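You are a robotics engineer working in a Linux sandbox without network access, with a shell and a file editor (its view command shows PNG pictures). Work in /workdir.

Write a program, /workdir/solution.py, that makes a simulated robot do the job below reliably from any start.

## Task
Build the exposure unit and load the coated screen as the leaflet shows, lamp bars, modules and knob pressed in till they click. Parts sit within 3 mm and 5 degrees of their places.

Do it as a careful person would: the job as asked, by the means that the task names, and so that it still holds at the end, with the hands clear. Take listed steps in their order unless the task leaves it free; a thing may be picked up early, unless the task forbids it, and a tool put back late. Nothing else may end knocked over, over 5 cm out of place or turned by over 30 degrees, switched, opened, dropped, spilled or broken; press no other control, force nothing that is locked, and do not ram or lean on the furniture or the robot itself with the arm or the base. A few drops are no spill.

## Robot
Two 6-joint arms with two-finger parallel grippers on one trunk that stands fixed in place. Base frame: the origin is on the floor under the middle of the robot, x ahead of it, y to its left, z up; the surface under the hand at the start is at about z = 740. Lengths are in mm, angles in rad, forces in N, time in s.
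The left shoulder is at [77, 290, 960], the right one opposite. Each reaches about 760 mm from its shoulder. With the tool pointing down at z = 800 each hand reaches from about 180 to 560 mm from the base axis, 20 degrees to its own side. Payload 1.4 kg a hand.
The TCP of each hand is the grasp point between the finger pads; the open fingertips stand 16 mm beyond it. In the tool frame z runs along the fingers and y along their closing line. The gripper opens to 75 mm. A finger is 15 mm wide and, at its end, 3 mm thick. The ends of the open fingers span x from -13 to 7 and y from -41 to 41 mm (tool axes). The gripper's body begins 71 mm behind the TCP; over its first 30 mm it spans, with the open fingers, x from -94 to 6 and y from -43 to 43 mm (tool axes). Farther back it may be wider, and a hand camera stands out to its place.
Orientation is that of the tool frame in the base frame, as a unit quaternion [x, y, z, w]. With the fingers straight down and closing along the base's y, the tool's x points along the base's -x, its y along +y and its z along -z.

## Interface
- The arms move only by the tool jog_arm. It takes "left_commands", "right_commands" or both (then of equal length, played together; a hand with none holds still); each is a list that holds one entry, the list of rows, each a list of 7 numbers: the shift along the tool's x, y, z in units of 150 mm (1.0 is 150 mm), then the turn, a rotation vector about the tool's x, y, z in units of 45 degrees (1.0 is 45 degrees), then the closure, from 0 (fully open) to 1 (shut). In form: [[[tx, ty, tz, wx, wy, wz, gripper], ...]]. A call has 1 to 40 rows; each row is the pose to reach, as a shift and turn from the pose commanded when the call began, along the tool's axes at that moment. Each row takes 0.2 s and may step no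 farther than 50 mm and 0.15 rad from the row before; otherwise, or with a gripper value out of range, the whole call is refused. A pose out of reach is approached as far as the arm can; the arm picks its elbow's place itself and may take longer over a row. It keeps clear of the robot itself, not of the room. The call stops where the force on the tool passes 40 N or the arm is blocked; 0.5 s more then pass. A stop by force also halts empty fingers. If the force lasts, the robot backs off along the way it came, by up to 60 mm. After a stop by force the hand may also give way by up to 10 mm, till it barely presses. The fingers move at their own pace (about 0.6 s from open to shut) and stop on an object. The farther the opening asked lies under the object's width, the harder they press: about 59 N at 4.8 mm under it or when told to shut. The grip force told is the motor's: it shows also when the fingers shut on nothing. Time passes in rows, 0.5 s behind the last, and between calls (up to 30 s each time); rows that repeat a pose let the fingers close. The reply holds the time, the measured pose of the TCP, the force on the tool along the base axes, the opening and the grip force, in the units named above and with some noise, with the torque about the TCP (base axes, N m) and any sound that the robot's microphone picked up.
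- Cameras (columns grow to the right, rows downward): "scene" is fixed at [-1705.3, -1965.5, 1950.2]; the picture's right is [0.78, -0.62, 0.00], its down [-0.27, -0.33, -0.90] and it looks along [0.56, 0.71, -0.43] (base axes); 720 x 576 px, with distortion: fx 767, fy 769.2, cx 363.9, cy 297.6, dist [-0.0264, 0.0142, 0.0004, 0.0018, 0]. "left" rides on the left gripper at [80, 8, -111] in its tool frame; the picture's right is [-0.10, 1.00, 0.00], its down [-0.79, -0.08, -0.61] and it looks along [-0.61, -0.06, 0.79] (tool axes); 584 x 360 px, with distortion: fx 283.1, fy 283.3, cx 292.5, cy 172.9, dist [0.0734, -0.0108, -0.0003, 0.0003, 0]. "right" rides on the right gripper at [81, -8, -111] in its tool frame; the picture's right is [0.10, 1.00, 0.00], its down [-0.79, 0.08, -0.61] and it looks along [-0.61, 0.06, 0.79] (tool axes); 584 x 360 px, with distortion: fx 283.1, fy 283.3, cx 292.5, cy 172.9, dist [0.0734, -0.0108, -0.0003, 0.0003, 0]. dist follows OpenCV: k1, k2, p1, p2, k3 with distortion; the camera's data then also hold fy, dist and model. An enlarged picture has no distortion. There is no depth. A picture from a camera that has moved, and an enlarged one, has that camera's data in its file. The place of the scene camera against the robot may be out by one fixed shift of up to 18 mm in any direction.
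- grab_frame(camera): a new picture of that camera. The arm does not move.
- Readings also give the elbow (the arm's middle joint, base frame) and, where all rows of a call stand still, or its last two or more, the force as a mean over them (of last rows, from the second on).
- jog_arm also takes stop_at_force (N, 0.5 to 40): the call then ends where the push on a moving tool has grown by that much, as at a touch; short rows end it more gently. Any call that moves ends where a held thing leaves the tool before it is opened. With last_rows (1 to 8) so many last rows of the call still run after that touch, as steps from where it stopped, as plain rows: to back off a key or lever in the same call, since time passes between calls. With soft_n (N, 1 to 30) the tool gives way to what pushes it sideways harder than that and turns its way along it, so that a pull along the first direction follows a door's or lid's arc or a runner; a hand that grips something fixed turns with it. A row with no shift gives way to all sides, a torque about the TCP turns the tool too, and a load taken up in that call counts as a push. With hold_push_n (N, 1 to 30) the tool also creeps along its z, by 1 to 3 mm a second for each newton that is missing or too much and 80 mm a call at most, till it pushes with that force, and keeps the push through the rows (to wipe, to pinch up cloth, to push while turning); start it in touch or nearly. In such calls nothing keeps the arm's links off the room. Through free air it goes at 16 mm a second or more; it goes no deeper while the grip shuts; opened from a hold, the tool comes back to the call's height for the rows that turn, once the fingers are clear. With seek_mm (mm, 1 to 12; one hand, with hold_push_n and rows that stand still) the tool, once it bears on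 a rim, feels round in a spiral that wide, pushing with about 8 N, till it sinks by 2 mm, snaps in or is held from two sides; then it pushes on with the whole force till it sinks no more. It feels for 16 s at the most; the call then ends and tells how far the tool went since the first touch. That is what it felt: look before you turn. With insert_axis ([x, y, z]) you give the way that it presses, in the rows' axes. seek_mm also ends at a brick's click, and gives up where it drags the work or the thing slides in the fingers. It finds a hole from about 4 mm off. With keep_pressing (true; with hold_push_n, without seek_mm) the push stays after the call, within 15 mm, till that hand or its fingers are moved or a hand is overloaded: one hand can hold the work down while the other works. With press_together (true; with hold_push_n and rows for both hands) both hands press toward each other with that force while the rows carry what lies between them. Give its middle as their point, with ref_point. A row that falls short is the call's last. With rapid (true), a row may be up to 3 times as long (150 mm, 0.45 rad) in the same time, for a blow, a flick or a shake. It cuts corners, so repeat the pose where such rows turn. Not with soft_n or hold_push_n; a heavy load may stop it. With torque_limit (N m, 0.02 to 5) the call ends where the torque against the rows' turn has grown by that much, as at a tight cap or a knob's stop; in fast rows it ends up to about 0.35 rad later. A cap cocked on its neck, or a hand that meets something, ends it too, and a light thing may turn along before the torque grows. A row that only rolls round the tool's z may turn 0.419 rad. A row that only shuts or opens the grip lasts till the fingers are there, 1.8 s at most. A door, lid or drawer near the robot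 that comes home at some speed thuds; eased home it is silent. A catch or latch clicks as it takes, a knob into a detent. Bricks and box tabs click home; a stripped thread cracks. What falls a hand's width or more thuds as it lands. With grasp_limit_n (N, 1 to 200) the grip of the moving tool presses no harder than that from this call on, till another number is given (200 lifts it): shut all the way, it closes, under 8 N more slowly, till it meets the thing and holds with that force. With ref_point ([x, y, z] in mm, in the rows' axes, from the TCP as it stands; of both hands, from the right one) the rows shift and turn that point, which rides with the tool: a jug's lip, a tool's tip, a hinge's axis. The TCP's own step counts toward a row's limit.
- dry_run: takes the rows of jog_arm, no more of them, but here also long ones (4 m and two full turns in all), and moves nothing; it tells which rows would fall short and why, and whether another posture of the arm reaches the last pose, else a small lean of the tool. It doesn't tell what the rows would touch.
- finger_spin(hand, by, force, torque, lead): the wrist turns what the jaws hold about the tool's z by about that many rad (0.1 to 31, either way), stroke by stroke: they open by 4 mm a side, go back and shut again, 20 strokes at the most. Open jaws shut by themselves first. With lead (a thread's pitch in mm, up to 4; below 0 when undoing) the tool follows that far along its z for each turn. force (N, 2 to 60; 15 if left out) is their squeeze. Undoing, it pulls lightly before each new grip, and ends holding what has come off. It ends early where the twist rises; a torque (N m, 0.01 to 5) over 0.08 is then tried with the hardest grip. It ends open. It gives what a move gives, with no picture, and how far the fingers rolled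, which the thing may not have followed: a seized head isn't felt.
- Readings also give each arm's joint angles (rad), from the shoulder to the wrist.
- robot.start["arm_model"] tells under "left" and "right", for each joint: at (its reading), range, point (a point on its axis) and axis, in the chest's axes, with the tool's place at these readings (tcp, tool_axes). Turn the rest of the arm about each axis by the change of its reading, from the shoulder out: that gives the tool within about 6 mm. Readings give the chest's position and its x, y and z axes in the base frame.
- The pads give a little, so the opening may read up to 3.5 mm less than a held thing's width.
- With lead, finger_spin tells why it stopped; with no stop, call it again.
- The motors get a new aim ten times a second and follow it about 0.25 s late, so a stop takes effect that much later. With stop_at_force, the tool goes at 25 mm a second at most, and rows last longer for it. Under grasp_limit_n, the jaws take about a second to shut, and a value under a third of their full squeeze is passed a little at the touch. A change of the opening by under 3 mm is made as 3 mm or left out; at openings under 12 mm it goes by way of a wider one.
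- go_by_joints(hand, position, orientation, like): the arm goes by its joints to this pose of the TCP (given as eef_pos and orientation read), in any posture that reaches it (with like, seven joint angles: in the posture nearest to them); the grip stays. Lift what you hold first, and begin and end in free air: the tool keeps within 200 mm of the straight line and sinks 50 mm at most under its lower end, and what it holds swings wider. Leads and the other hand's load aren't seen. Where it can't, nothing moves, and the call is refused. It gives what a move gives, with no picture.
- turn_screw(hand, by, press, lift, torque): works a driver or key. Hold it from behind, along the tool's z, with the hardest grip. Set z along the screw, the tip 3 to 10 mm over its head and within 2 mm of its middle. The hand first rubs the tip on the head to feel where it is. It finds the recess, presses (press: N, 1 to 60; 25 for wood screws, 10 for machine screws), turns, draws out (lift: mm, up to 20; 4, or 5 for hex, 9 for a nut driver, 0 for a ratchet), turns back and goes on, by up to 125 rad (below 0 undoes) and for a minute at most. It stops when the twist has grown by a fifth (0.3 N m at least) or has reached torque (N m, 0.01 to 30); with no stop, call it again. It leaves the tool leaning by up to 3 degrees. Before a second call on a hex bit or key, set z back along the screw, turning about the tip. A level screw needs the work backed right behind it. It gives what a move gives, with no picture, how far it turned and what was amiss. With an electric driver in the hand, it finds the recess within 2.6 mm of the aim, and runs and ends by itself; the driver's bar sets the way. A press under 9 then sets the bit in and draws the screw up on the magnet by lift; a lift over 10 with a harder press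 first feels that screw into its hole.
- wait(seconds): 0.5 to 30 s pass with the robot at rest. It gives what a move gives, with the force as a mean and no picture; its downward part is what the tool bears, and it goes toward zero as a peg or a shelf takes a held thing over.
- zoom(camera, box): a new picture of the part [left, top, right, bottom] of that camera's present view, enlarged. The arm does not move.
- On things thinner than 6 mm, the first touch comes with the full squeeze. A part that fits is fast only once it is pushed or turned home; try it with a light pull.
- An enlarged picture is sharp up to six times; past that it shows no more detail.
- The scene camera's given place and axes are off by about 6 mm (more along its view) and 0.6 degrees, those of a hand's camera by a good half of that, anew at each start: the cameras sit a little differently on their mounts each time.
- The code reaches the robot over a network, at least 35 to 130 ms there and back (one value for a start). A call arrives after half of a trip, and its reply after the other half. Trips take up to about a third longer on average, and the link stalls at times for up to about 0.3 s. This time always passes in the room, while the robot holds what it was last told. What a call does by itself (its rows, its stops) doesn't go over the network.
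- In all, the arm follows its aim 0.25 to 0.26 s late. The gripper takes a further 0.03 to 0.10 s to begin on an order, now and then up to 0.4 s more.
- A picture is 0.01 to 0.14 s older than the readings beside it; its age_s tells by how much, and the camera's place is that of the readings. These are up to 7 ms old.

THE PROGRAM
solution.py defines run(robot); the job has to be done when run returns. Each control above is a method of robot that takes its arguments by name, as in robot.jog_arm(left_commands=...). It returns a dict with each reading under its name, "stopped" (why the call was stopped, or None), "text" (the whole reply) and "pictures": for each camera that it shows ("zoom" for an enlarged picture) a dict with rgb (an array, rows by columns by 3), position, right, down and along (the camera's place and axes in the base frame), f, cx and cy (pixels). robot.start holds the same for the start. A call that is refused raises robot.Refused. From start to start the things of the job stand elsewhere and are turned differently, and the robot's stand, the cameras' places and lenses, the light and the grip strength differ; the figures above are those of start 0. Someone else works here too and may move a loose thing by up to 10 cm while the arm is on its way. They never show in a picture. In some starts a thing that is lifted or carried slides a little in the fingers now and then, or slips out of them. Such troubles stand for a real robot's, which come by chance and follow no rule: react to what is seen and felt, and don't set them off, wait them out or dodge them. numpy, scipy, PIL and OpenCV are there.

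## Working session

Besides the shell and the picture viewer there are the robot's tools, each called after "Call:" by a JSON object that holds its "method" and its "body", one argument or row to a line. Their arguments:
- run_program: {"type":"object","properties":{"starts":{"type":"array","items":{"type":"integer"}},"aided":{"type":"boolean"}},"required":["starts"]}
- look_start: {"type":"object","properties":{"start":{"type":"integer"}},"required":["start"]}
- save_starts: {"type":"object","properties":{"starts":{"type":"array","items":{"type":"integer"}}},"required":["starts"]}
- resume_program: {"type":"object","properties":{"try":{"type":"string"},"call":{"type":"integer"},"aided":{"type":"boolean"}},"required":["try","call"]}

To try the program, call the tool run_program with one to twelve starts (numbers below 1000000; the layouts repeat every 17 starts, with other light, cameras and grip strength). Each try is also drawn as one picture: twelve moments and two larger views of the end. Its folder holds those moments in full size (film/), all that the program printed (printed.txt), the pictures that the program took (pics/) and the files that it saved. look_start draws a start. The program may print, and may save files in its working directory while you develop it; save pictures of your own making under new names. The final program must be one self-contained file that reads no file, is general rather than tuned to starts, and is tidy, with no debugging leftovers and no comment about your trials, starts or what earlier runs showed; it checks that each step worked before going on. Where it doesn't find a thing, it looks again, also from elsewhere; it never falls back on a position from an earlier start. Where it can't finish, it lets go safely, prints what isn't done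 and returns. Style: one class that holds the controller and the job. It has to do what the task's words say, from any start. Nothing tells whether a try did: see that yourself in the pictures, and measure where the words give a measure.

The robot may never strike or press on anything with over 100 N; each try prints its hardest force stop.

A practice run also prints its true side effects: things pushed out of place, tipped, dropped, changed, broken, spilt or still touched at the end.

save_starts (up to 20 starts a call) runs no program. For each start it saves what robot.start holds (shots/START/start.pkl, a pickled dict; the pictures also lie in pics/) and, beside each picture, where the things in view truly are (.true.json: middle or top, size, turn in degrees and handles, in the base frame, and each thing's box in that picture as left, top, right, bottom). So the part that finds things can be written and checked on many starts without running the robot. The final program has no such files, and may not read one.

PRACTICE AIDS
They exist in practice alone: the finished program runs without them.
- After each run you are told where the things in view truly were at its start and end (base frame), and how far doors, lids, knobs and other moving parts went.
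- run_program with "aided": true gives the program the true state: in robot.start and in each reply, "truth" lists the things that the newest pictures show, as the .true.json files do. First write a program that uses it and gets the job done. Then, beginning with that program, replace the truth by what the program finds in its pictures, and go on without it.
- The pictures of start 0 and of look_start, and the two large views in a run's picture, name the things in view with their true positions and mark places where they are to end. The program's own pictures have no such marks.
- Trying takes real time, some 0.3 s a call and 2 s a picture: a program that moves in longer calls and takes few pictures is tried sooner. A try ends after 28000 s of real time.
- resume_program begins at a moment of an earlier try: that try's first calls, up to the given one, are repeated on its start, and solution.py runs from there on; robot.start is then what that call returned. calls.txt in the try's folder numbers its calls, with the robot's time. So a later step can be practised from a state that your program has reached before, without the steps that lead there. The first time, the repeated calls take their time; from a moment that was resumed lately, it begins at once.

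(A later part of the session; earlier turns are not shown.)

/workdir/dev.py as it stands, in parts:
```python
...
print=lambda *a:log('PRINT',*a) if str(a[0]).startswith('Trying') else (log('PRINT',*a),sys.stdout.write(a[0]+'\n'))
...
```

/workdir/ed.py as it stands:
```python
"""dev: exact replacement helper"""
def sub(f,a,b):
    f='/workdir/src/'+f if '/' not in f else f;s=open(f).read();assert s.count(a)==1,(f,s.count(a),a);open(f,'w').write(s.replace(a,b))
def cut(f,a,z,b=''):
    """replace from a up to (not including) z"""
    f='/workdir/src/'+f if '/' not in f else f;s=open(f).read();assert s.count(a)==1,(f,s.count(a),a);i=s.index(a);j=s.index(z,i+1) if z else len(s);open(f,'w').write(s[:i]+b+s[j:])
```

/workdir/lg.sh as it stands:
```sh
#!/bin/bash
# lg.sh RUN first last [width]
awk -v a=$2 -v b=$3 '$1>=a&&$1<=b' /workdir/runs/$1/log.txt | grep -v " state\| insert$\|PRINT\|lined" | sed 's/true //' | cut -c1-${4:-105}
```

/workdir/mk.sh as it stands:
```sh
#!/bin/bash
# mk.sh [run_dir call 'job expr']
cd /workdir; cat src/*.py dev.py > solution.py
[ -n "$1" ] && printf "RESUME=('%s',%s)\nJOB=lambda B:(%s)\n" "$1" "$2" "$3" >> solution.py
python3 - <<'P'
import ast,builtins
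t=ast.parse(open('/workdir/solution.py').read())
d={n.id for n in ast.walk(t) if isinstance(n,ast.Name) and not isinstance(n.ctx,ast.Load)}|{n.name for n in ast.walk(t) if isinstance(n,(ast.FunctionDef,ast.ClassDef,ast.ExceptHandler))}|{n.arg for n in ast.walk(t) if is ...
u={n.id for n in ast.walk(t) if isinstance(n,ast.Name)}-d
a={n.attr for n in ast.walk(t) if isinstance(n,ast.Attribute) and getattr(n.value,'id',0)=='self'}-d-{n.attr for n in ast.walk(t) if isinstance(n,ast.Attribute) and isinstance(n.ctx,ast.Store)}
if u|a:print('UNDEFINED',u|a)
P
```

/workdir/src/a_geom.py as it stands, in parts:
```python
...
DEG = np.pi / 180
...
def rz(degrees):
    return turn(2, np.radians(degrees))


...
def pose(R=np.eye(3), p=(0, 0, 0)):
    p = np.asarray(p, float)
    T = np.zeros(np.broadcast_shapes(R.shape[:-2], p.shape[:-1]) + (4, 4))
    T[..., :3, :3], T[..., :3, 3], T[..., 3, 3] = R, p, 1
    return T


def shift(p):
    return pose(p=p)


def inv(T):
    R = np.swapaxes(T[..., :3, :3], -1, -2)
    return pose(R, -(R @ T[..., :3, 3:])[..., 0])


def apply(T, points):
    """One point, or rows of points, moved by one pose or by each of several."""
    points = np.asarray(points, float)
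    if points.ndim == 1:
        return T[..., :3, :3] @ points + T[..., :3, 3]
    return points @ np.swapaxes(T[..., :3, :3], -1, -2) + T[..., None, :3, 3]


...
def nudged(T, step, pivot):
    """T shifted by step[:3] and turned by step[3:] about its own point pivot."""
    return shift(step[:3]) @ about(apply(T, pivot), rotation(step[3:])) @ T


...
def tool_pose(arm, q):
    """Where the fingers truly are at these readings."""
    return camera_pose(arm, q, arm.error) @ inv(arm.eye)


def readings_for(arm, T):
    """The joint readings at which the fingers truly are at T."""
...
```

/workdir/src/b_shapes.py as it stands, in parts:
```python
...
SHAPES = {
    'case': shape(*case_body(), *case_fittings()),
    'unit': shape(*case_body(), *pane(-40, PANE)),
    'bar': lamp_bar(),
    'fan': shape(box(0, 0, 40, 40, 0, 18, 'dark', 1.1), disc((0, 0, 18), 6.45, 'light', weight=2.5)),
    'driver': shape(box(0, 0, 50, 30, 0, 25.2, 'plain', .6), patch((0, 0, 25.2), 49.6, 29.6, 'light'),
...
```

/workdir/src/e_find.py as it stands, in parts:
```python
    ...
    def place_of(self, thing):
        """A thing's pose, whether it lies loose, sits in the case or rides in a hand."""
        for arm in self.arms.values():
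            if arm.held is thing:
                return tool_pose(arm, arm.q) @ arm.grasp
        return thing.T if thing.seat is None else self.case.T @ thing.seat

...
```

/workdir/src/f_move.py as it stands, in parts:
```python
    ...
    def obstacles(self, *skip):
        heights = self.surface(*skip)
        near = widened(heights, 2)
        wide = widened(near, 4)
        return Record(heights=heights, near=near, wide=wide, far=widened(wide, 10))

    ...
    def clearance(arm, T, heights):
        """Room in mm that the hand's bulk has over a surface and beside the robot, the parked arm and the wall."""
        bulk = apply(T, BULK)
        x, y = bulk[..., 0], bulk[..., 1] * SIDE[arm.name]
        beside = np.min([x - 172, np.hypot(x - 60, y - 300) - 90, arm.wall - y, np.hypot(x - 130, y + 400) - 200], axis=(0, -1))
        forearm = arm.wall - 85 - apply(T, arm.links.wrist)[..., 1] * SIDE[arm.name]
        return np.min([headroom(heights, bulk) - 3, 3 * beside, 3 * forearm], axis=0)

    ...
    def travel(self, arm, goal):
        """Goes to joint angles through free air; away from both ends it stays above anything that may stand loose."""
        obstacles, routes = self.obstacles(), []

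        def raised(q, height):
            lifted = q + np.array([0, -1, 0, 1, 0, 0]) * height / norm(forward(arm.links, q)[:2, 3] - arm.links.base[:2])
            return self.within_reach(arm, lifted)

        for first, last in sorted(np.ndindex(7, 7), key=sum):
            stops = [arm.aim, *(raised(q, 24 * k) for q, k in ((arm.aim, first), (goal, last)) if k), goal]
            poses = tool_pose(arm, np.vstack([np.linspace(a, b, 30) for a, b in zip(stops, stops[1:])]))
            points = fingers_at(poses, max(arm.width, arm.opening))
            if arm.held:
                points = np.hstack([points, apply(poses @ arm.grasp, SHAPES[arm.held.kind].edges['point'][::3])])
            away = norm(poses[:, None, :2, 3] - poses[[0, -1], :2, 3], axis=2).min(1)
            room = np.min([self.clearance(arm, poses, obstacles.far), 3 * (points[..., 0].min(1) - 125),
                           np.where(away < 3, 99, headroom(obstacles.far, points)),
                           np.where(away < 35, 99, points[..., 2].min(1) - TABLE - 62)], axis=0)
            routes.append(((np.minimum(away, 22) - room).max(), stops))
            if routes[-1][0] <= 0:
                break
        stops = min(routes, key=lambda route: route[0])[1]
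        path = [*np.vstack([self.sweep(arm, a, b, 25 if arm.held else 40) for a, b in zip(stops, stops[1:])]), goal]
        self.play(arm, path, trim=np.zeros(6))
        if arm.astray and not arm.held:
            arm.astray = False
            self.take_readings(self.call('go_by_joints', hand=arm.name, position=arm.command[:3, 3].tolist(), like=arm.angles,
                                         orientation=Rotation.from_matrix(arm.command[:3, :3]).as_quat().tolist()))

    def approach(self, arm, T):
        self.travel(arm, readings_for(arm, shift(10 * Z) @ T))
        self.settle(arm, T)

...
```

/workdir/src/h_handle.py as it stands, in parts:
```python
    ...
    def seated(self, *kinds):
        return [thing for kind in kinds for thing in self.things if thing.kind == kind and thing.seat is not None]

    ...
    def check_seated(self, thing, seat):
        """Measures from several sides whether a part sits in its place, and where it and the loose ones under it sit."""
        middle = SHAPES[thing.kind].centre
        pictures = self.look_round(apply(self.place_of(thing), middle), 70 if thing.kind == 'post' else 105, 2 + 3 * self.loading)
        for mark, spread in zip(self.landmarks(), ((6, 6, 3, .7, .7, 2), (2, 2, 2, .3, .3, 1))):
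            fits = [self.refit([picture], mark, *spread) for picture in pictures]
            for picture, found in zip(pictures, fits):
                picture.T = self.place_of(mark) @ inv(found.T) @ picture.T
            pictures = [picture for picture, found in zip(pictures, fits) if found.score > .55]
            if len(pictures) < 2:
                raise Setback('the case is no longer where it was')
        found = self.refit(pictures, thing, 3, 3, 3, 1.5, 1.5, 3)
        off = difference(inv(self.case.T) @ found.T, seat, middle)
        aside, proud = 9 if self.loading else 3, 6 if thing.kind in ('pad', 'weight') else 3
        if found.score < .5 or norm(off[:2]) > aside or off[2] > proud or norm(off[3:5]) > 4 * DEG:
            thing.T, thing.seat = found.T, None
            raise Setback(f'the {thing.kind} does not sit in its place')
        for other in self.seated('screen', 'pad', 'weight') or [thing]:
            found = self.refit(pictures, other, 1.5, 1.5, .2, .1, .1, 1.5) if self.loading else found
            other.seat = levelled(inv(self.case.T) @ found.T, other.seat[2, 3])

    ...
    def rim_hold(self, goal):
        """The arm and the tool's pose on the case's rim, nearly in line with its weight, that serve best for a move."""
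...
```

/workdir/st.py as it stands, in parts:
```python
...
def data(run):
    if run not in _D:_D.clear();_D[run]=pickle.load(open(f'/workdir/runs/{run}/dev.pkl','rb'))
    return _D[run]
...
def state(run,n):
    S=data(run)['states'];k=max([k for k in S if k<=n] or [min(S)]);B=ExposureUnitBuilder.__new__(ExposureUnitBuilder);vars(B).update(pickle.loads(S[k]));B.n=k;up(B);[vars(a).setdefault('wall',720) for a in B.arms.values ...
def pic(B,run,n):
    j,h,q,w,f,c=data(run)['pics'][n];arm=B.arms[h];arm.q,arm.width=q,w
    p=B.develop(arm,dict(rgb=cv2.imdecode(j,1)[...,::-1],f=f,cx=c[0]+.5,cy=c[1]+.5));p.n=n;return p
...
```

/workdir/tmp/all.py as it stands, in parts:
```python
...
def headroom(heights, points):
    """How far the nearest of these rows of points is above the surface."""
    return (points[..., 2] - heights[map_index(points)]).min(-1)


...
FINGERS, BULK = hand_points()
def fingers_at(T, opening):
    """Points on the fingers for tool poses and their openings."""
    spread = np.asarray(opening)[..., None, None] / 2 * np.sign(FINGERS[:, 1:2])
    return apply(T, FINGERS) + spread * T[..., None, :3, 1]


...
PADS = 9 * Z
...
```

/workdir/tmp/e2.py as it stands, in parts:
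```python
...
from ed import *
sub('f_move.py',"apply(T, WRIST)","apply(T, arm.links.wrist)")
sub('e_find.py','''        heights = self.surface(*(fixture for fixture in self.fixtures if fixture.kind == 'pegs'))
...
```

```bash
cd /workdir; sed -i 's/2 + 3 \* self.loading)/2 + self.loading)/' src/h_handle.py; ./lg.sh 043_start209 751 775 130 | cut -c1-130; echo; ./lg.sh 042_start164 722 745 170; echo; ./lg.sh 043_start205 388 408 150; cat > t3.py <<'P'
from st import *
for run,n,k in(('043_start209',743,749),('042_start164',725,None)):
    B=state(run,n+3);B.setbacks=0
    k=k or max(x for x in data(run)['pics'] if x<733)
    p=pic(B,run,k);arm=p.arm;T=tool_pose(arm,p.q)
    print(run,k,'q',p.q,'T',T[:3].round(2),'cam',(T@arm.eye)[:3,3],'range',arm.links.range.T)
    a,h=B.rim_hold(shift(100*X)@B.case.T);H=B.case.T@h;print(a.name,H[:3].round(2),readings_for(a,shift(25*Z)@H))
    b=apply(T,BULK);print('bulk x min',b[:,0].min(),'z min',b[:,2].min(),b[b[:,0].argmin()],B.clearance(arm,T[None],B.obstacles().far))
P
python3 t3.py; python3 show.py 043_start209 749 1 1
```

```text
753 case [388.5 215.6 740] y-88.5 T0.0 [399 213 759] y-89 T0
755 case [388.6 216.3 740] y-88.3 T0.0 [399 213 759] y-89 T0
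759 correct [-0.2 0.6 -4.2 -0.1 0.2 -0.2]
762 shut w 2.8 want 16.0 at [294.8 197.2 771.9] truth [328 166 783] y-100 T0
775 bear 0 [403.1 199.52 771.31] F [1 -1 1]

724 refit post 0.89 n146 [0.1 -0.2 -1.5 -0.5 -0.1 -4.2]
724 check post [0.4 0.1 0] [-0.2 0.7] 0.89
724 move_case [384.5 105.9 740] y-86.8 T0.0 -> [537.2 101.4 740] y-86.8 T0.0
726 case [385.4 106.5 740] y-86.7 T0.0 [386 109 759] y-87 T0
729 correct [-1.8 -0.1 -3.7 0.2 0.3 -0.1]
732 shut w 2.9 want 16.0 at [290.6 96 772.3] truth [319 58 784] y-59 T2
733 >> ['stopped in row 6 (left hand): the arm was blocked; the commanded pose is now the measured one']
734 bear 0 [297.28 95.22 772.62] F [-1 1 1]
739 case [391.2 104 740] y-86.9 T0.0 [392 107 759] y-87 T0
741 case [391 104 740.] y-86.9 T0.0 [392 107 759] y-87 T0
744 correct [-1.3 0.1 -4.4 0.1 0.3 -0]

389 shut w 3.1 want 16.0 at [434.5 24.9 772.8] truth [368 211 771] y-28 T0
406 bear 0 [258.36 24.87 772.08] F [14 -1 1]
043_start209 749 q [-0.37  0.1   0.83 -1.19 -0.37 -1.18] T [[ -0.01   1.     0.05 308.18]
 [  0.92   0.03  -0.38 186.8 ]
 [ -0.38   0.04  -0.92 818.03]] cam [310.79 302.18 887.7 ] range [[-3.02 -1.54 -1.54 -3.11 -1.54 -2.06]
 [ 2.58  2.06  1.48 -0.03  1.54  2.06]]
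left [[  0.03  -1.     0.01 295.57]
 [ -0.94  -0.03  -0.34 196.92]
 [  0.34   0.    -0.94 774.29]] [-0.03  0.22  0.95 -1.26 -0.38  1.59]
bulk x min 259.2127042567752 z min 870.7458825176356 [259.21 136.86 944.4 ] [78.53]
042_start164 729 q [-0.76  0.38  0.56 -1.08 -0.13 -0.8 ] T [[ -0.06   1.     0.02 292.88]
 [  0.98   0.06  -0.18  93.04]
 [ -0.18   0.01  -0.98 797.56]] cam [293.45 190.45 890.71] range [[-3.02 -1.54 -1.54 -3.11 -1.54 -2.06]
 [ 2.58  2.06  1.48 -0.03  1.54  2.06]]
left [[ -0.05   1.     0.02 292.13]
 [  0.94   0.06  -0.34  83.78]
 [ -0.34   0.    -0.94 774.29]] [-0.71  0.31  0.66 -1.23 -0.26 -0.82]
bulk x min 246.503252941527 z min 866.1539561307791 [246.5  108.72 866.15] [54.55]
```

View /workdir/m.png

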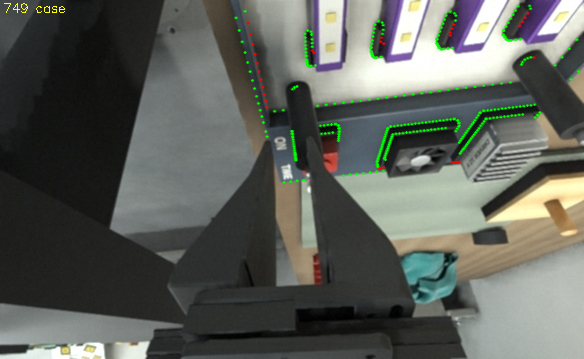

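```bash
cd /workdir; cat > t3.py <<'P'
from st import *
run='043_start209'
B=state(run,744);B.setbacks=0
p=pic(B,run,745);print(p.arm.name,p.q);p.arm.aim=p.q
B.case.T=pose(rz(-88.7),(389.5,214.5,740))
goal=pose(rz(-88.3),(492.4,215.4,740))
arm,h=B.rim_hold(goal);print((B.case.T@h)[:3].round(2),h[:3,3])
q0=arm.aim.copy()
p=pic(B,run,749);T=tool_pose(arm,p.q)
print([apply(B.place_of(t),SHAPES['post'].corners).max(0).round(1) for t in B.seated('post')])
want=nudged(T,np.array([-14.9+2.8,12.5-3.6,-25.2+5+1.9,2.5*DEG,2.8*DEG,-.3*DEG]),PADS);print('want',want[:3].round(2),(inv(B.case.T)@want@shift(PADS))[:3,3])
ob=B.obstacles()
for name,X_ in(('got',T),('want',want)):print(name,[headroom(hh,fingers_at(X_,18)).round(1) for hh in(ob.heights,ob.near,ob.wide,ob.far)])
def play(arm,path,*a,**k):
    P=tool_pose(arm,np.array(path))
    for x in P[-8:]:print(x[:3,3].round(),[headroom(hh,fingers_at(x,18)).round().item() for hh in(ob.heights,ob.wide,ob.far)])
    arm.aim=path[-1];print()
B.play=play;arm.aim=q0;arm.opening=18;arm.width=75;arm.astray=False
B.approach(arm,want)
P
python3 t3.py
```

```text
left [-0.54  0.45 -0.28 -0.45 -0.13  1.04]
[[ -0.02   1.     0.01 296.41]
 [  0.94   0.02  -0.34 195.46]
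 [ -0.34   0.    -0.94 774.29]] [ 16.92 -93.5   34.29]
[array([323.2, 347.3, 816. ]), array([469.5, 178.3, 816. ]), array([465.3, 350.4, 816. ]), array([327.5, 175. , 816. ])]
want [[ -0.02   1.     0.   296.5 ]
 [  0.94   0.02  -0.34 195.34]
 [ -0.34  -0.01  -0.94 799.89]] [ 20.12 -93.45  51.43]
got [np.float64(6.0), np.float64(-1.8), np.float64(-3.5), np.float64(-12.5)]
want [np.float64(30.2), np.float64(30.2), np.float64(30.2), np.float64(-20.9)]
[329. 157. 857.] [58.0, 31.0, 23.0]
[324. 165. 848.] [24.0, 16.0, 14.0]
[318. 173. 839.] [68.0, 13.0, 5.0]
[312. 180. 830.] [8.0, 1.0, -3.0]
[306. 187. 822.] [16.0, 0.0, -8.0]
[300. 193. 814.] [39.0, 16.0, -15.0]
[296. 195. 810.] [40.0, 40.0, -11.0]
[296. 195. 810.] [40.0, 40.0, -11.0]

[299. 192. 809.] [39.0, 19.0, -18.0]
[301. 189. 808.] [39.0, -11.0, -21.0]
[301. 189. 808.] [39.0, -11.0, -21.0]
[298. 193. 803.] [34.0, 13.0, -24.0]
[297. 194. 801.] [32.0, 32.0, -20.0]
[296. 195. 800.] [30.0, 30.0, -21.0]
```

```bash
cd /workdir; python3 - <<'P'
from ed import *
sub('f_move.py',"points = fingers_at(poses, max(arm.width, arm.opening))","points = np.hstack([fingers_at(poses, arm.width), fingers_at(poses, arm.opening)])")
sub('f_move.py',"""                           np.where(away < 3, 99, headroom(obstacles.far, points)),
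""","""                           *(np.where(away < ends, 99, headroom(heights, points))
                             for ends, heights in ((3, obstacles.near), (6, obstacles.wide), (12, obstacles.far))),
""")
P
python3 t3.py | tail -17; grep -n "def call\|def rebase" -A14 src/d_core.py | head -50
```

```text
want [np.float64(30.2), np.float64(30.2), np.float64(30.2), np.float64(-20.9)]
[310. 177. 857.] [33.0, 26.0, 23.0]
[304. 184. 849.] [35.0, 25.0, 17.0]
[298. 190. 841.] [65.0, 35.0, 13.0]
[291. 196. 833.] [63.0, 50.0, 27.0]
[288. 199. 829.] [47.0, 46.0, 46.0]
[292. 197. 819.] [50.0, 37.0, 7.0]
[296. 195. 810.] [40.0, 40.0, -11.0]
[296. 195. 810.] [40.0, 40.0, -11.0]

[299. 192. 809.] [39.0, 19.0, -18.0]
[301. 189. 808.] [39.0, -11.0, -21.0]
[301. 189. 808.] [39.0, -11.0, -21.0]
[298. 193. 803.] [34.0, 13.0, -24.0]
[297. 194. 801.] [32.0, 32.0, -20.0]
[296. 195. 800.] [30.0, 30.0, -21.0]

40:    def call(self, control, **arguments):
41-        try:
42-            reply = getattr(self.robot, control)(**arguments)
43-        except self.robot.Refused as refusal:
44-            raise Setback(f'{control} was refused: {refusal}') from refusal
45-        for sound in re.findall(r'\b(click|snap|pop)', reply['text']):
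46-            self.clicked = sound != 'pop'
47-        return reply
48-
49-    def take_readings(self, reply):
50-        for hand, arm in self.arms.items():
51-            arm.angles = list(reply[hand + '_joint angles'])
52-            arm.q = (np.array(arm.angles)[arm.links.used] - arm.links.zero) * arm.links.signs
53-            arm.width = reply[hand + '_width']
54-
--
56:    def rebase(arm):
57-        """Takes the measured pose as the commanded one, as the robot does at the start and after a stop."""
58-        arm.command, arm.aim, arm.trim, arm.push = forward(arm.links, arm.q), arm.q, np.zeros(6), np.zeros(3)
59-
60-    def snap(self, arm, point=None, radius=0):
61-        """A picture of the whole view, or enlarged on a ball round a point."""
62-        middle = half = arm.lens.size / 2
63-        if point is not None:
64-            seen = apply(inv(camera_pose(arm, arm.q, arm.error)), point)
65-            half = half * np.clip(arm.lens.focal * radius * norm(seen) / max(seen[2], 30) ** 2 / half[1], .2, 1)
66-            middle = np.clip(project(arm.lens, seen), half, arm.lens.size - half)
67-        reply = self.call('zoom', camera=arm.name, box=np.r_[middle - half, middle + half].round().astype(int).tolist())
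68-        return self.develop(arm, reply['pictures']['zoom'])
69-
70-    def develop(self, arm, data):
```

```bash
cd /workdir; ./mk.sh; mkdir -p old/v045; cp src/*.py old/v045/
```

```text
(no output)
```

Call:
{"method": "run_program", "body": {
  "starts": [220,237,218,235,212,229,226,221,225,227,230,231],
  "aided": true
}}

```text
start 220: the program ran to its end; ended at 2090 s after 1294 calls; force stops 0; side effects: none; picture: runs/045_start220/film.png
truly, at the start (base frame, mm): exposure unit case middle [542.0, 5.0, 759.0], turned -86.0 degrees; corner post middle [500.0, 268.0, 780.0], turned 70.0 degrees; corner post middle [419.0, 209.0, 780.0], turned -71.0 degrees; corner post middle [488.0, 229.0, 780.0], turned -56.0 degrees; corner post middle [542.0, 285.0, 780.0], turned 87.0 degrees; framed glass pane middle [615.0, 401.0, 755.0], turned -11.0 degrees; coated screen middle [398.0, 394.0, 758.0], turned 166.0 degrees; pressure pad middle [605.0, -235.0, 780.0], turned -89.0 degrees; ring weight middle [449.0, -384.0, 760.0], turned -53.0 degrees; lamp bar middle [520.0, -237.0, 757.0], turned -89.0 degrees; lamp bar middle [476.0, -238.0, 757.0], turned -89.0 degrees; lamp bar middle [432.0, -238.0, 757.0], turned -89.0 degrees; lamp bar middle [333.0, -210.0, 757.0], turned -130.0 degrees; lamp driver middle [561.0, -345.0, 764.0], turned 44.0 degrees; cooling fan middle [684.0, -422.0, 753.0], turned -49.0 degrees; switch module middle [579.0, -439.0, 752.0], turned 169.0 degrees
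truly, at the end (base frame, mm): exposure unit case middle [513.0, 5.0, 759.0], turned -86.0 degrees; corner post middle [573.0, 136.0, 783.0], turned -52.0 degrees; corner post middle [445.0, -46.0, 783.0], turned -93.0 degrees; corner post middle [432.0, 125.0, 783.0], turned 154.0 degrees; framed glass pane middle [511.0, 44.0, 813.0], turned -86.0 degrees; coated screen middle [510.0, 44.0, 819.0], turned 95.0 degrees; pressure pad middle [510.0, 45.0, 843.0], turned -85.0 degrees; ring weight middle [510.0, 46.0, 845.0], turned -139.0 degrees; lamp bar middle [527.0, 46.0, 760.0], turned -85.0 degrees; lamp bar middle [492.0, 44.0, 760.0], turned -86.0 degrees; lamp bar middle [563.0, 49.0, 760.0], turned -85.0 degrees; lamp bar middle [456.0, 41.0, 760.0], turned -85.0 degrees; lamp driver middle [588.0, -89.0, 781.0], turned 94.0 degrees; cooling fan middle [532.0, -94.0, 775.0], turned -176.0 degrees; switch module middle [457.0, -81.0, 778.0], turned 94.0 degrees; timer knob middle [460.0, -121.0, 776.0], turned -13.0 degrees
The unit is built and the screen is loaded.

start 237: the program ran to its end; ended at 2118 s after 1249 calls; force stops 0; side effects: none; picture: runs/045_start237/film.png
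truly, at the start (base frame, mm): exposure unit case middle [542.0, 5.0, 759.0], turned -86.0 degrees; corner post middle [500.0, 268.0, 780.0], turned 70.0 degrees; corner post middle [419.0, 209.0, 780.0], turned -71.0 degrees; corner post middle [488.0, 229.0, 780.0], turned -56.0 degrees; corner post middle [542.0, 285.0, 780.0], turned 87.0 degrees; framed glass pane middle [615.0, 401.0, 755.0], turned -11.0 degrees; coated screen middle [398.0, 394.0, 758.0], turned 166.0 degrees; pressure pad middle [605.0, -235.0, 780.0], turned -89.0 degrees; ring weight middle [449.0, -384.0, 760.0], turned -53.0 degrees; lamp bar middle [520.0, -237.0, 757.0], turned -89.0 degrees; lamp bar middle [476.0, -238.0, 757.0], turned -89.0 degrees; lamp bar middle [432.0, -238.0, 757.0], turned -89.0 degrees; lamp bar middle [333.0, -210.0, 757.0], turned -130.0 degrees; lamp driver middle [561.0, -345.0, 764.0], turned 44.0 degrees; cooling fan middle [684.0, -422.0, 753.0], turned -49.0 degrees; switch module middle [579.0, -439.0, 752.0], turned 169.0 degrees
truly, at the end (base frame, mm): exposure unit case middle [516.0, 7.0, 759.0], turned -85.0 degrees; corner post middle [576.0, 139.0, 783.0], turned 129.0 degrees; corner post middle [435.0, 127.0, 783.0], turned 82.0 degrees; corner post middle [590.0, -33.0, 783.0], turned 65.0 degrees; framed glass pane middle [513.0, 47.0, 813.0], turned -85.0 degrees; coated screen middle [514.0, 49.0, 819.0], turned 95.0 degrees; pressure pad middle [513.0, 47.0, 843.0], turned 95.0 degrees; ring weight middle [513.0, 48.0, 845.0], turned -160.0 degrees; lamp bar middle [459.0, 43.0, 760.0], turned -85.0 degrees; lamp driver middle [592.0, -87.0, 781.0], turned 95.0 degrees; cooling fan middle [536.0, -91.0, 775.0], turned -85.0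 degrees; red peg middle [370.0, -500.0, 748.0], turned -20.0 degrees; red peg middle [370.0, -578.0, 748.0], turned 10.0 degrees; red peg middle [370.0, -656.0, 748.0], turned -8.0 degrees; parts board middle [501.0, 323.0, 750.0], turned -91.0 degrees; parts board middle [486.0, -292.0, 744.0], turned -89.0 degrees
The unit is built and the screen is loaded.

start 218: the program ran to its end; ended at 1938 s after 1189 calls; force stops 0; side effects: none; picture: runs/045_start218/film.png
truly, at the start (base frame, mm): exposure unit case middle [500.0, 0.0, 759.0], turned -90.0 degrees; corner post middle [588.0, 147.0, 770.0], turned -169.0 degrees; corner post middle [690.0, 251.0, 771.0], turned 101.0 degrees; corner post middle [356.0, 274.0, 780.0], turned -17.0 degrees; corner post middle [475.0, 147.0, 771.0], turned 147.0 degrees; framed glass pane middle [635.0, 374.0, 755.0], turned 10.0 degrees; coated screen middle [397.0, 406.0, 758.0], turned 6.0 degrees; pressure pad middle [620.0, -240.0, 780.0], turned -90.0 degrees; ring weight middle [620.0, -370.0, 760.0], turned -90.0 degrees; lamp bar middle [359.0, -225.0, 757.0], turned -85.0 degrees; lamp bar middle [490.0, -203.0, 757.0], turned -148.0 degrees; lamp bar middle [521.0, -418.0, 757.0], turned -177.0 degrees; lamp bar middle [403.0, -240.0, 757.0], turned -90.0 degrees; lamp driver middle [537.0, -354.0, 764.0], turned 133.0 degrees; cooling fan middle [689.0, -377.0, 755.0], turned -115.0 degrees; switch module middle [422.0, -351.0, 760.0], turned 145.0 degrees
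truly, at the end (base frame, mm): exposure unit case middle [473.0, 8.0, 759.0], turned -88.0 degrees; corner post middle [545.0, -36.0, 783.0], turned -113.0 degrees; corner post middle [403.0, -40.0, 783.0], turned -22.0 degrees; corner post middle [540.0, 136.0, 783.0], turned -167.0 degrees; corner post middle [399.0, 132.0, 783.0], turned 103.0 degrees; framed glass pane middle [473.0, 49.0, 813.0], turned -88.0 degrees; coated screen middle [473.0, 47.0, 819.0], turned -88.0 degrees; pressure pad middle [473.0, 47.0, 843.0], turned 92.0 degrees; ring weight middle [473.0, 47.0, 845.0], turned 3.0 degrees; lamp bar middle [454.0, 47.0, 760.0], turned -88.0 degrees; lamp bar middle [418.0, 46.0, 760.0], turned -89.0 degrees; lamp driver middle [544.0, -90.0, 781.0], turned 91.0 degrees; cooling fan middle [488.0, -92.0, 775.0], turned 2.0 degrees; switch module middle [413.0, -76.0, 778.0], turned 92.0 degrees; timer knob middle [414.0, -116.0, 776.0], turned -18.0 degrees; red peg middle [370.0, -500.0, 748.0], turned -20.0 degrees
The unit is built and the screen is loaded.

start 235: the program ran to its end; ended at 2240 s after 1428 calls; force stops 0; side effects: none; picture: runs/045_start235/film.png
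truly, at the start (base frame, mm): exposure unit case middle [500.0, 0.0, 759.0], turned -90.0 degrees; corner post middle [588.0, 147.0, 770.0], turned -169.0 degrees; corner post middle [690.0, 251.0, 771.0], turned 101.0 degrees; corner post middle [356.0, 274.0, 780.0], turned -17.0 degrees; corner post middle [475.0, 147.0, 771.0], turned 147.0 degrees; framed glass pane middle [635.0, 374.0, 755.0], turned 10.0 degrees; coated screen middle [397.0, 406.0, 758.0], turned 6.0 degrees; pressure pad middle [620.0, -240.0, 780.0], turned -90.0 degrees; ring weight middle [620.0, -370.0, 760.0], turned -90.0 degrees; lamp bar middle [359.0, -225.0, 757.0], turned -85.0 degrees; lamp bar middle [490.0, -203.0, 757.0], turned -148.0 degrees; lamp bar middle [521.0, -418.0, 757.0], turned -177.0 degrees; lamp bar middle [403.0, -240.0, 757.0], turned -90.0 degrees; lamp driver middle [537.0, -354.0, 764.0], turned 133.0 degrees; cooling fan middle [689.0, -377.0, 755.0], turned -115.0 degrees; timer knob middle [315.0, -304.0, 754.0], turned 66.0 degrees
truly, at the end (base frame, mm): exposure unit case middle [472.0, 6.0, 759.0], turned -90.0 degrees; corner post middle [543.0, -40.0, 783.0], turned -6.0 degrees; corner post middle [543.0, 132.0, 783.0], turned -11.0 degrees; corner post middle [401.0, 132.0, 783.0], turned 154.0 degrees; framed glass pane middle [472.0, 47.0, 813.0], turned -90.0 degrees; coated screen middle [474.0, 45.0, 819.0], turned -90.0 degrees; pressure pad middle [473.0, 46.0, 843.0], turned 90.0 degrees; ring weight middle [472.0, 46.0, 845.0], turned 179.0 degrees; lamp bar middle [418.0, 46.0, 760.0], turned -90.0 degrees; lamp driver middle [540.0, -94.0, 781.0], turned 90.0 degrees; cooling fan middle [484.0, -94.0, 775.0], turned 90.0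 degrees; red peg middle [370.0, -500.0, 748.0], turned -20.0 degrees; red peg middle [370.0, -578.0, 748.0], turned 10.0 degrees; red peg middle [370.0, -656.0, 748.0], turned -8.0 degrees; parts board middle [500.0, 295.0, 750.0], turned -90.0 degrees; parts board middle [500.0, -295.0, 744.0], turned -90.0 degrees
The unit is built and the screen is loaded.

start 212: the program ran to its end; ended at 1474 s after 901 calls; force stops 0; side effects: none; picture: runs/045_start212/film.png
truly, at the start (base frame, mm): exposure unit case middle [500.0, 50.0, 759.0], turned -90.0 degrees; corner post middle [349.0, 205.0, 771.0], turned 64.0 degrees; corner post middle [386.0, 268.0, 780.0], turned -143.0 degrees; corner post middle [461.0, 211.0, 771.0], turned 88.0 degrees; corner post middle [563.0, 290.0, 780.0], turned 106.0 degrees; framed glass pane middle [606.0, 419.0, 755.0], turned -15.0 degrees; coated screen middle [397.0, 435.0, 758.0], turned 72.0 degrees; pressure pad middle [621.0, -219.0, 780.0], turned -93.0 degrees; ring weight middle [387.0, -366.0, 760.0], turned -171.0 degrees; lamp bar middle [537.0, -215.0, 757.0], turned -93.0 degrees; lamp bar middle [493.0, -213.0, 757.0], turned -93.0 degrees; lamp bar middle [449.0, -211.0, 757.0], turned -93.0 degrees; lamp bar middle [341.0, -194.0, 757.0], turned -89.0 degrees; lamp driver middle [401.0, -240.0, 764.0], turned -103.0 degrees; cooling fan middle [662.0, -371.0, 758.0], turned -147.0 degrees; switch module middle [517.0, -350.0, 760.0], turned -155.0 degrees
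truly, at the end (base frame, mm): exposure unit case middle [468.0, 49.0, 759.0], turned -91.0 degrees; corner post middle [541.0, 173.0, 783.0], turned 21.0 degrees; corner post middle [397.0, 4.0, 783.0], turned -6.0 degrees; corner post middle [399.0, 176.0, 783.0], turned -80.0 degrees; corner post middle [538.0, 1.0, 783.0], turned 72.0 degrees; framed glass pane middle [469.0, 89.0, 813.0], turned -91.0 degrees; coated screen middle [469.0, 90.0, 819.0], turned -90.0 degrees; pressure pad middle [469.0, 89.0, 843.0], turned 89.0 degrees; ring weight middle [469.0, 90.0, 845.0], turned 28.0 degrees; lamp bar middle [523.0, 88.0, 760.0], turned -91.0 degrees; lamp bar middle [487.0, 88.0, 760.0], turned -91.0 degrees; lamp bar middle [451.0, 89.0, 760.0], turned -91.0 degrees; lamp bar middle [415.0, 90.0, 760.0], turned -91.0 degrees; lamp driver middle [534.0, -53.0, 781.0], turned -91.0 degrees; cooling fan middle [478.0, -52.0, 775.0], turned 89.0 degrees; switch module middle [405.0, -32.0, 778.0], turned -91.0 degrees
The unit is built and the screen is loaded.

start 229: the program ran to its end; ended at 1551 s after 957 calls; force stops 0; side effects: none; picture: runs/045_start229/film.png
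truly, at the start (base frame, mm): exposure unit case middle [500.0, 50.0, 759.0], turned -90.0 degrees; corner post middle [349.0, 205.0, 771.0], turned 64.0 degrees; corner post middle [386.0, 268.0, 780.0], turned -143.0 degrees; corner post middle [461.0, 211.0, 771.0], turned 88.0 degrees; corner post middle [563.0, 290.0, 780.0], turned 106.0 degrees; framed glass pane middle [606.0, 419.0, 755.0], turned -15.0 degrees; coated screen middle [397.0, 435.0, 758.0], turned 72.0 degrees; pressure pad middle [621.0, -219.0, 780.0], turned -93.0 degrees; ring weight middle [387.0, -366.0, 760.0], turned -171.0 degrees; lamp bar middle [537.0, -215.0, 757.0], turned -93.0 degrees; lamp bar middle [493.0, -213.0, 757.0], turned -93.0 degrees; lamp bar middle [449.0, -211.0, 757.0], turned -93.0 degrees; lamp bar middle [341.0, -194.0, 757.0], turned -89.0 degrees; lamp driver middle [401.0, -240.0, 764.0], turned -103.0 degrees; cooling fan middle [662.0, -371.0, 758.0], turned -147.0 degrees; switch module middle [517.0, -350.0, 760.0], turned -155.0 degrees
truly, at the end (base frame, mm): exposure unit case middle [471.0, 56.0, 759.0], turned -88.0 degrees; corner post middle [402.0, 8.0, 783.0], turned 1.0 degrees; corner post middle [538.0, 184.0, 783.0], turned -112.0 degrees; corner post middle [396.0, 179.0, 783.0], turned -126.0 degrees; corner post middle [543.0, 12.0, 783.0], turned 73.0 degrees; framed glass pane middle [471.0, 95.0, 813.0], turned -88.0 degrees; coated screen middle [471.0, 96.0, 819.0], turned -88.0 degrees; pressure pad middle [470.0, 94.0, 843.0], turned -88.0 degrees; ring weight middle [471.0, 95.0, 845.0], turned 119.0 degrees; lamp bar middle [524.0, 97.0, 760.0], turned -88.0 degrees; lamp bar middle [452.0, 95.0, 760.0], turned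 -88.0 degrees; lamp bar middle [488.0, 96.0, 760.0], turned -88.0 degrees; lamp bar middle [416.0, 94.0, 760.0], turned -88.0 degrees; lamp driver middle [542.0, -42.0, 781.0], turned -88.0 degrees; cooling fan middle [486.0, -44.0, 775.0], turned 92.0 degrees; switch module middle [412.0, -28.0, 778.0], turned 2.0 degrees
The unit is built and the screen is loaded.

start 226: the program ran to its end; ended at 1936 s after 1128 calls; force stops 0; side effects: none; picture: runs/045_start226/film.png
truly, at the start (base frame, mm): exposure unit case middle [530.0, 210.0, 759.0], turned -89.0 degrees; corner post middle [546.0, 413.0, 780.0], turned -19.0 degrees; corner post middle [670.0, 360.0, 771.0], turned 53.0 degrees; corner post middle [385.0, 362.0, 771.0], turned -106.0 degrees; corner post middle [454.0, 469.0, 780.0], turned 171.0 degrees; framed glass pane middle [650.0, 562.0, 755.0], turned -172.0 degrees; coated screen middle [377.0, 588.0, 758.0], turned -109.0 degrees; pressure pad middle [617.0, -39.0, 780.0], turned -92.0 degrees; ring weight middle [644.0, -224.0, 759.0], turned 135.0 degrees; lamp bar middle [297.0, -177.0, 747.0], turned -88.0 degrees; lamp bar middle [513.0, -14.0, 757.0], turned 62.0 degrees; lamp bar middle [444.0, -31.0, 757.0], turned -92.0 degrees; lamp bar middle [340.0, -10.0, 757.0], turned -144.0 degrees; lamp driver middle [674.0, -151.0, 763.0], turned 8.0 degrees; cooling fan middle [407.0, -218.0, 756.0], turned -78.0 degrees; switch module middle [560.0, -160.0, 760.0], turned -21.0 degrees
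truly, at the end (base frame, mm): exposure unit case middle [509.0, 216.0, 759.0], turned -90.0 degrees; corner post middle [580.0, 343.0, 783.0], turned 159.0 degrees; corner post middle [580.0, 171.0, 783.0], turned 4.0 degrees; corner post middle [439.0, 170.0, 783.0], turned 53.0 degrees; corner post middle [437.0, 342.0, 783.0], turned 17.0 degrees; framed glass pane middle [508.0, 257.0, 813.0], turned -90.0 degrees; coated screen middle [508.0, 257.0, 819.0], turned -89.0 degrees; pressure pad middle [509.0, 257.0, 843.0], turned 90.0 degrees; ring weight middle [510.0, 257.0, 845.0], turned -142.0 degrees; lamp bar middle [563.0, 257.0, 760.0], turned -90.0 degrees; lamp bar middle [527.0, 256.0, 760.0], turned 90.0 degrees; lamp bar middle [491.0, 256.0, 760.0], turned -90.0 degrees; lamp bar middle [455.0, 256.0, 760.0], turned -90.0 degrees; lamp driver middle [578.0, 117.0, 781.0], turned 90.0 degrees; cooling fan middle [522.0, 116.0, 775.0], turned 0.0 degrees; switch module middle [448.0, 134.0, 778.0], turned 90.0 degrees
The unit is built and the screen is loaded.

start 221: the program ran to its end; ended at 1971 s after 1210 calls; force stops 0; side effects: none; picture: runs/045_start221/film.png
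truly, at the start (base frame, mm): exposure unit case middle [464.0, 43.0, 759.0], turned -92.0 degrees; corner post middle [509.0, 194.0, 767.0], turned 175.0 degrees; corner post middle [381.0, 253.0, 780.0], turned -90.0 degrees; corner post middle [298.0, 181.0, 748.0], turned -171.0 degrees; corner post middle [290.0, 234.0, 780.0], turned -90.0 degrees; framed glass pane middle [592.0, 409.0, 755.0], turned -39.0 degrees; coated screen middle [349.0, 394.0, 758.0], turned -135.0 degrees; pressure pad middle [570.0, -190.0, 780.0], turned -90.0 degrees; ring weight middle [418.0, -314.0, 760.0], turned -16.0 degrees; lamp bar middle [485.0, -190.0, 757.0], turned -90.0 degrees; lamp bar middle [441.0, -190.0, 757.0], turned -90.0 degrees; lamp bar middle [397.0, -190.0, 757.0], turned -90.0 degrees; lamp bar middle [302.0, -247.0, 757.0], turned 179.0 degrees; lamp driver middle [637.0, -384.0, 758.0], turned -149.0 degrees; cooling fan middle [266.0, -359.0, 756.0], turned -161.0 degrees; switch module middle [520.0, -347.0, 760.0], turned -56.0 degrees
truly, at the end (base frame, mm): exposure unit case middle [434.0, 50.0, 759.0], turned -91.0 degrees; corner post middle [508.0, 175.0, 783.0], turned -167.0 degrees; corner post middle [363.0, 6.0, 783.0], turned -65.0 degrees; corner post middle [504.0, 3.0, 783.0], turned 141.0 degrees; corner post middle [366.0, 177.0, 783.0], turned 96.0 degrees; framed glass pane middle [435.0, 90.0, 813.0], turned -91.0 degrees; coated screen middle [435.0, 89.0, 819.0], turned 89.0 degrees; pressure pad middle [435.0, 90.0, 843.0], turned 88.0 degrees; ring weight middle [436.0, 90.0, 845.0], turned 0.0 degrees; lamp bar middle [489.0, 89.0, 760.0], turned -91.0 degrees; lamp bar middle [417.0, 91.0, 760.0], turned -91.0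 degrees; lamp bar middle [453.0, 90.0, 760.0], turned -91.0 degrees; lamp bar middle [381.0, 91.0, 760.0], turned -91.0 degrees; lamp driver middle [501.0, -51.0, 781.0], turned 89.0 degrees; cooling fan middle [445.0, -50.0, 775.0], turned -91.0 degrees; switch module middle [371.0, -31.0, 778.0], turned -1.0 degrees
The unit is built and the screen is loaded.

start 225: the program ran to its end; ended at 1389 s after 835 calls; force stops 0; side effects: none; picture: runs/045_start225/film.png
truly, at the start (base frame, mm): exposure unit case middle [450.0, 50.0, 759.0], turned -90.0 degrees; corner post middle [486.0, 290.0, 780.0], turned -39.0 degrees; corner post middle [302.0, 214.0, 771.0], turned 21.0 degrees; corner post middle [558.0, 318.0, 780.0], turned 60.0 degrees; corner post middle [393.0, 247.0, 780.0], turned -155.0 degrees; framed glass pane middle [570.0, 450.0, 755.0], turned 83.0 degrees; coated screen middle [333.0, 453.0, 758.0], turned 101.0 degrees; pressure pad middle [577.0, -174.0, 780.0], turned 83.0 degrees; ring weight middle [533.0, -330.0, 760.0], turned 11.0 degrees; lamp bar middle [479.0, -192.0, 757.0], turned -90.0 degrees; lamp bar middle [435.0, -192.0, 757.0], turned -90.0 degrees; lamp bar middle [391.0, -193.0, 757.0], turned -90.0 degrees; lamp bar middle [310.0, -154.0, 757.0], turned -180.0 degrees; lamp driver middle [311.0, -382.0, 762.0], turned -49.0 degrees; cooling fan middle [430.0, -385.0, 755.0], turned 68.0 degrees; switch module middle [368.0, -286.0, 760.0], turned 35.0 degrees
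truly, at the end (base frame, mm): exposure unit case middle [420.0, 56.0, 759.0], turned -90.0 degrees; corner post middle [491.0, 10.0, 783.0], turned 57.0 degrees; corner post middle [490.0, 182.0, 783.0], turned -133.0 degrees; corner post middle [349.0, 10.0, 783.0], turned -131.0 degrees; corner post middle [348.0, 181.0, 783.0], turned 20.0 degrees; framed glass pane middle [421.0, 96.0, 813.0], turned 90.0 degrees; coated screen middle [420.0, 96.0, 819.0], turned -90.0 degrees; pressure pad middle [419.0, 97.0, 843.0], turned 90.0 degrees; ring weight middle [420.0, 97.0, 845.0], turned 37.0 degrees; lamp bar middle [474.0, 96.0, 760.0], turned -90.0 degrees; lamp bar middle [366.0, 96.0, 760.0], turned -89.0 degrees; lamp driver middle [489.0, -44.0, 781.0], turned 91.0 degrees; cooling fan middle [433.0, -44.0, 775.0], turned -179.0 degrees; timer knob middle [359.0, -67.0, 776.0], turned -35.0 degrees; red peg middle [320.0, -450.0, 748.0], turned -20.0 degrees; red peg middle [320.0, -528.0, 748.0], turned 10.0 degrees
The unit is built and the screen is loaded.

start 227: the program ran to its end; ended at 1995 s after 1194 calls; force stops 0; side effects: none; picture: runs/045_start227/film.png
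truly, at the start (base frame, mm): exposure unit case middle [531.0, -1.0, 759.0], turned -90.0 degrees; corner post middle [561.0, 147.0, 770.0], turned -128.0 degrees; corner post middle [311.0, 226.0, 771.0], turned -44.0 degrees; corner post middle [310.0, 342.0, 771.0], turned 170.0 degrees; corner post middle [517.0, 146.0, 770.0], turned -13.0 degrees; framed glass pane middle [590.0, 295.0, 755.0], turned -90.0 degrees; coated screen middle [405.0, 330.0, 758.0], turned -90.0 degrees; pressure pad middle [614.0, -263.0, 780.0], turned -94.0 degrees; ring weight middle [592.0, -413.0, 760.0], turned -150.0 degrees; lamp bar middle [332.0, -176.0, 757.0], turned 118.0 degrees; lamp bar middle [482.0, -280.0, 757.0], turned 74.0 degrees; lamp bar middle [534.0, -271.0, 757.0], turned -103.0 degrees; lamp bar middle [407.0, -282.0, 757.0], turned -98.0 degrees; lamp driver middle [526.0, -388.0, 764.0], turned -94.0 degrees; cooling fan middle [466.0, -402.0, 758.0], turned 93.0 degrees; switch module middle [361.0, -406.0, 760.0], turned 112.0 degrees
truly, at the end (base frame, mm): exposure unit case middle [503.0, 5.0, 759.0], turned -90.0 degrees; corner post middle [433.0, -41.0, 783.0], turned 152.0 degrees; corner post middle [574.0, 131.0, 783.0], turned 103.0 degrees; corner post middle [432.0, 131.0, 783.0], turned 103.0 degrees; corner post middle [574.0, -41.0, 783.0], turned -147.0 degrees; framed glass pane middle [504.0, 44.0, 813.0], turned -90.0 degrees; coated screen middle [504.0, 44.0, 819.0], turned -91.0 degrees; pressure pad middle [503.0, 44.0, 843.0], turned -91.0 degrees; ring weight middle [503.0, 45.0, 845.0], turned -87.0 degrees; lamp bar middle [521.0, 45.0, 760.0], turned -90.0 degrees; lamp bar middle [485.0, 45.0, 760.0], turned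 90.0 degrees; lamp bar middle [557.0, 45.0, 760.0], turned -90.0 degrees; lamp bar middle [449.0, 45.0, 760.0], turned -90.0 degrees; lamp driver middle [571.0, -95.0, 781.0], turned -90.0 degrees; cooling fan middle [515.0, -95.0, 775.0], turned 0.0 degrees; red peg middle [370.0, -500.0, 748.0], turned -20.0 degrees
The unit is built and the screen is loaded.

start 230: the program ran to its end; ended at 1951 s after 1192 calls; force stops 0; side effects: none; picture: runs/045_start230/film.png
truly, at the start (base frame, mm): exposure unit case middle [509.0, 236.0, 759.0], turned 0.0 degrees; corner post middle [634.0, 416.0, 780.0], turned 71.0 degrees; corner post middle [594.0, 378.0, 780.0], turned -70.0 degrees; corner post middle [334.0, 266.0, 771.0], turned -17.0 degrees; corner post middle [409.0, 344.0, 767.0], turned -125.0 degrees; framed glass pane middle [617.0, 578.0, 755.0], turned -41.0 degrees; coated screen middle [378.0, 532.0, 758.0], turned -116.0 degrees; pressure pad middle [617.0, -51.0, 780.0], turned -89.0 degrees; ring weight middle [622.0, -223.0, 760.0], turned 101.0 degrees; lamp bar middle [532.0, -54.0, 757.0], turned -89.0 degrees; lamp bar middle [490.0, -65.0, 757.0], turned 85.0 degrees; lamp bar middle [444.0, -56.0, 757.0], turned -89.0 degrees; lamp bar middle [400.0, -57.0, 757.0], turned -89.0 degrees; lamp driver middle [460.0, -166.0, 764.0], turned 147.0 degrees; cooling fan middle [330.0, -22.0, 758.0], turned 13.0 degrees; switch module middle [443.0, -231.0, 760.0], turned 138.0 degrees
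truly, at the end (base frame, mm): exposure unit case middle [483.0, 233.0, 759.0], turned 0.0 degrees; corner post middle [529.0, 304.0, 783.0], turned -79.0 degrees; corner post middle [357.0, 304.0, 783.0], turned 35.0 degrees; corner post middle [357.0, 163.0, 783.0], turned -69.0 degrees; framed glass pane middle [444.0, 234.0, 813.0], turned 180.0 degrees; coated screen middle [444.0, 234.0, 819.0], turned -180.0 degrees; pressure pad middle [444.0, 236.0, 843.0], turned -180.0 degrees; ring weight middle [444.0, 236.0, 845.0], turned -88.0 degrees; lamp bar middle [444.0, 287.0, 760.0], turned 179.0 degrees; lamp bar middle [444.0, 251.0, 760.0], turned 0.0 degrees; lamp bar middle [443.0, 215.0, 760.0], turned 0.0 degrees; lamp bar middle [443.0, 179.0, 760.0], turned 0.0 degrees; lamp driver middle [584.0, 301.0, 781.0], turned -180.0 degrees; cooling fan middle [583.0, 245.0, 775.0], turned 180.0 degrees; switch module middle [565.0, 171.0, 778.0], turned 0.0 degrees; timer knob middle [605.0, 171.0, 776.0], turned 67.0 degrees
The unit is built and the screen is loaded.

start 231: the program ran to its end; ended at 1882 s after 1099 calls; force stops 0; side effects: none; picture: runs/045_start231/film.png
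truly, at the start (base frame, mm): exposure unit case middle [477.0, 25.0, 759.0], turned 0.0 degrees; corner post middle [573.0, 222.0, 780.0], turned 34.0 degrees; corner post middle [345.0, 280.0, 780.0], turned -109.0 degrees; corner post middle [279.0, 182.0, 748.0], turned -1.0 degrees; corner post middle [264.0, 408.0, 771.0], turned 73.0 degrees; framed glass pane middle [567.0, 406.0, 755.0], turned 149.0 degrees; coated screen middle [355.0, 380.0, 758.0], turned -90.0 degrees; pressure pad middle [576.0, -204.0, 780.0], turned -90.0 degrees; ring weight middle [554.0, -314.0, 760.0], turned 1.0 degrees; lamp bar middle [491.0, -205.0, 757.0], turned -90.0 degrees; lamp bar middle [443.0, -176.0, 757.0], turned -77.0 degrees; lamp bar middle [403.0, -205.0, 757.0], turned -90.0 degrees; lamp bar middle [359.0, -205.0, 757.0], turned -90.0 degrees; lamp driver middle [289.0, -352.0, 764.0], turned -104.0 degrees; cooling fan middle [577.0, -382.0, 758.0], turned 52.0 degrees; switch module middle [616.0, -291.0, 760.0], turned -74.0 degrees
truly, at the end (base frame, mm): exposure unit case middle [450.0, 21.0, 759.0], turned 0.0 degrees; corner post middle [324.0, 91.0, 783.0], turned -60.0 degrees; corner post middle [324.0, -50.0, 783.0], turned 5.0 degrees; corner post middle [496.0, -50.0, 783.0], turned -83.0 degrees; framed glass pane middle [411.0, 21.0, 813.0], turned -180.0 degrees; coated screen middle [411.0, 21.0, 819.0], turned 0.0 degrees; pressure pad middle [410.0, 21.0, 843.0], turned 0.0 degrees; ring weight middle [410.0, 21.0, 845.0], turned -111.0 degrees; lamp bar middle [410.0, 39.0, 760.0], turned -180.0 degrees; lamp bar middle [410.0, 75.0, 760.0], turned -179.0 degrees; lamp bar middle [410.0, -33.0, 760.0], turned 1.0 degrees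; lamp bar middle [410.0, 3.0, 760.0], turned -179.0 degrees; lamp driver middle [550.0, 90.0, 781.0], turned -180.0 degrees; cooling fan middle [550.0, 34.0, 775.0], turned 1.0 degrees; switch module middle [532.0, -41.0, 778.0], turned 89.0 degrees; timer knob middle [572.0, -40.0, 776.0], turned 122.0 degrees
The unit is built and the screen is loaded.
```

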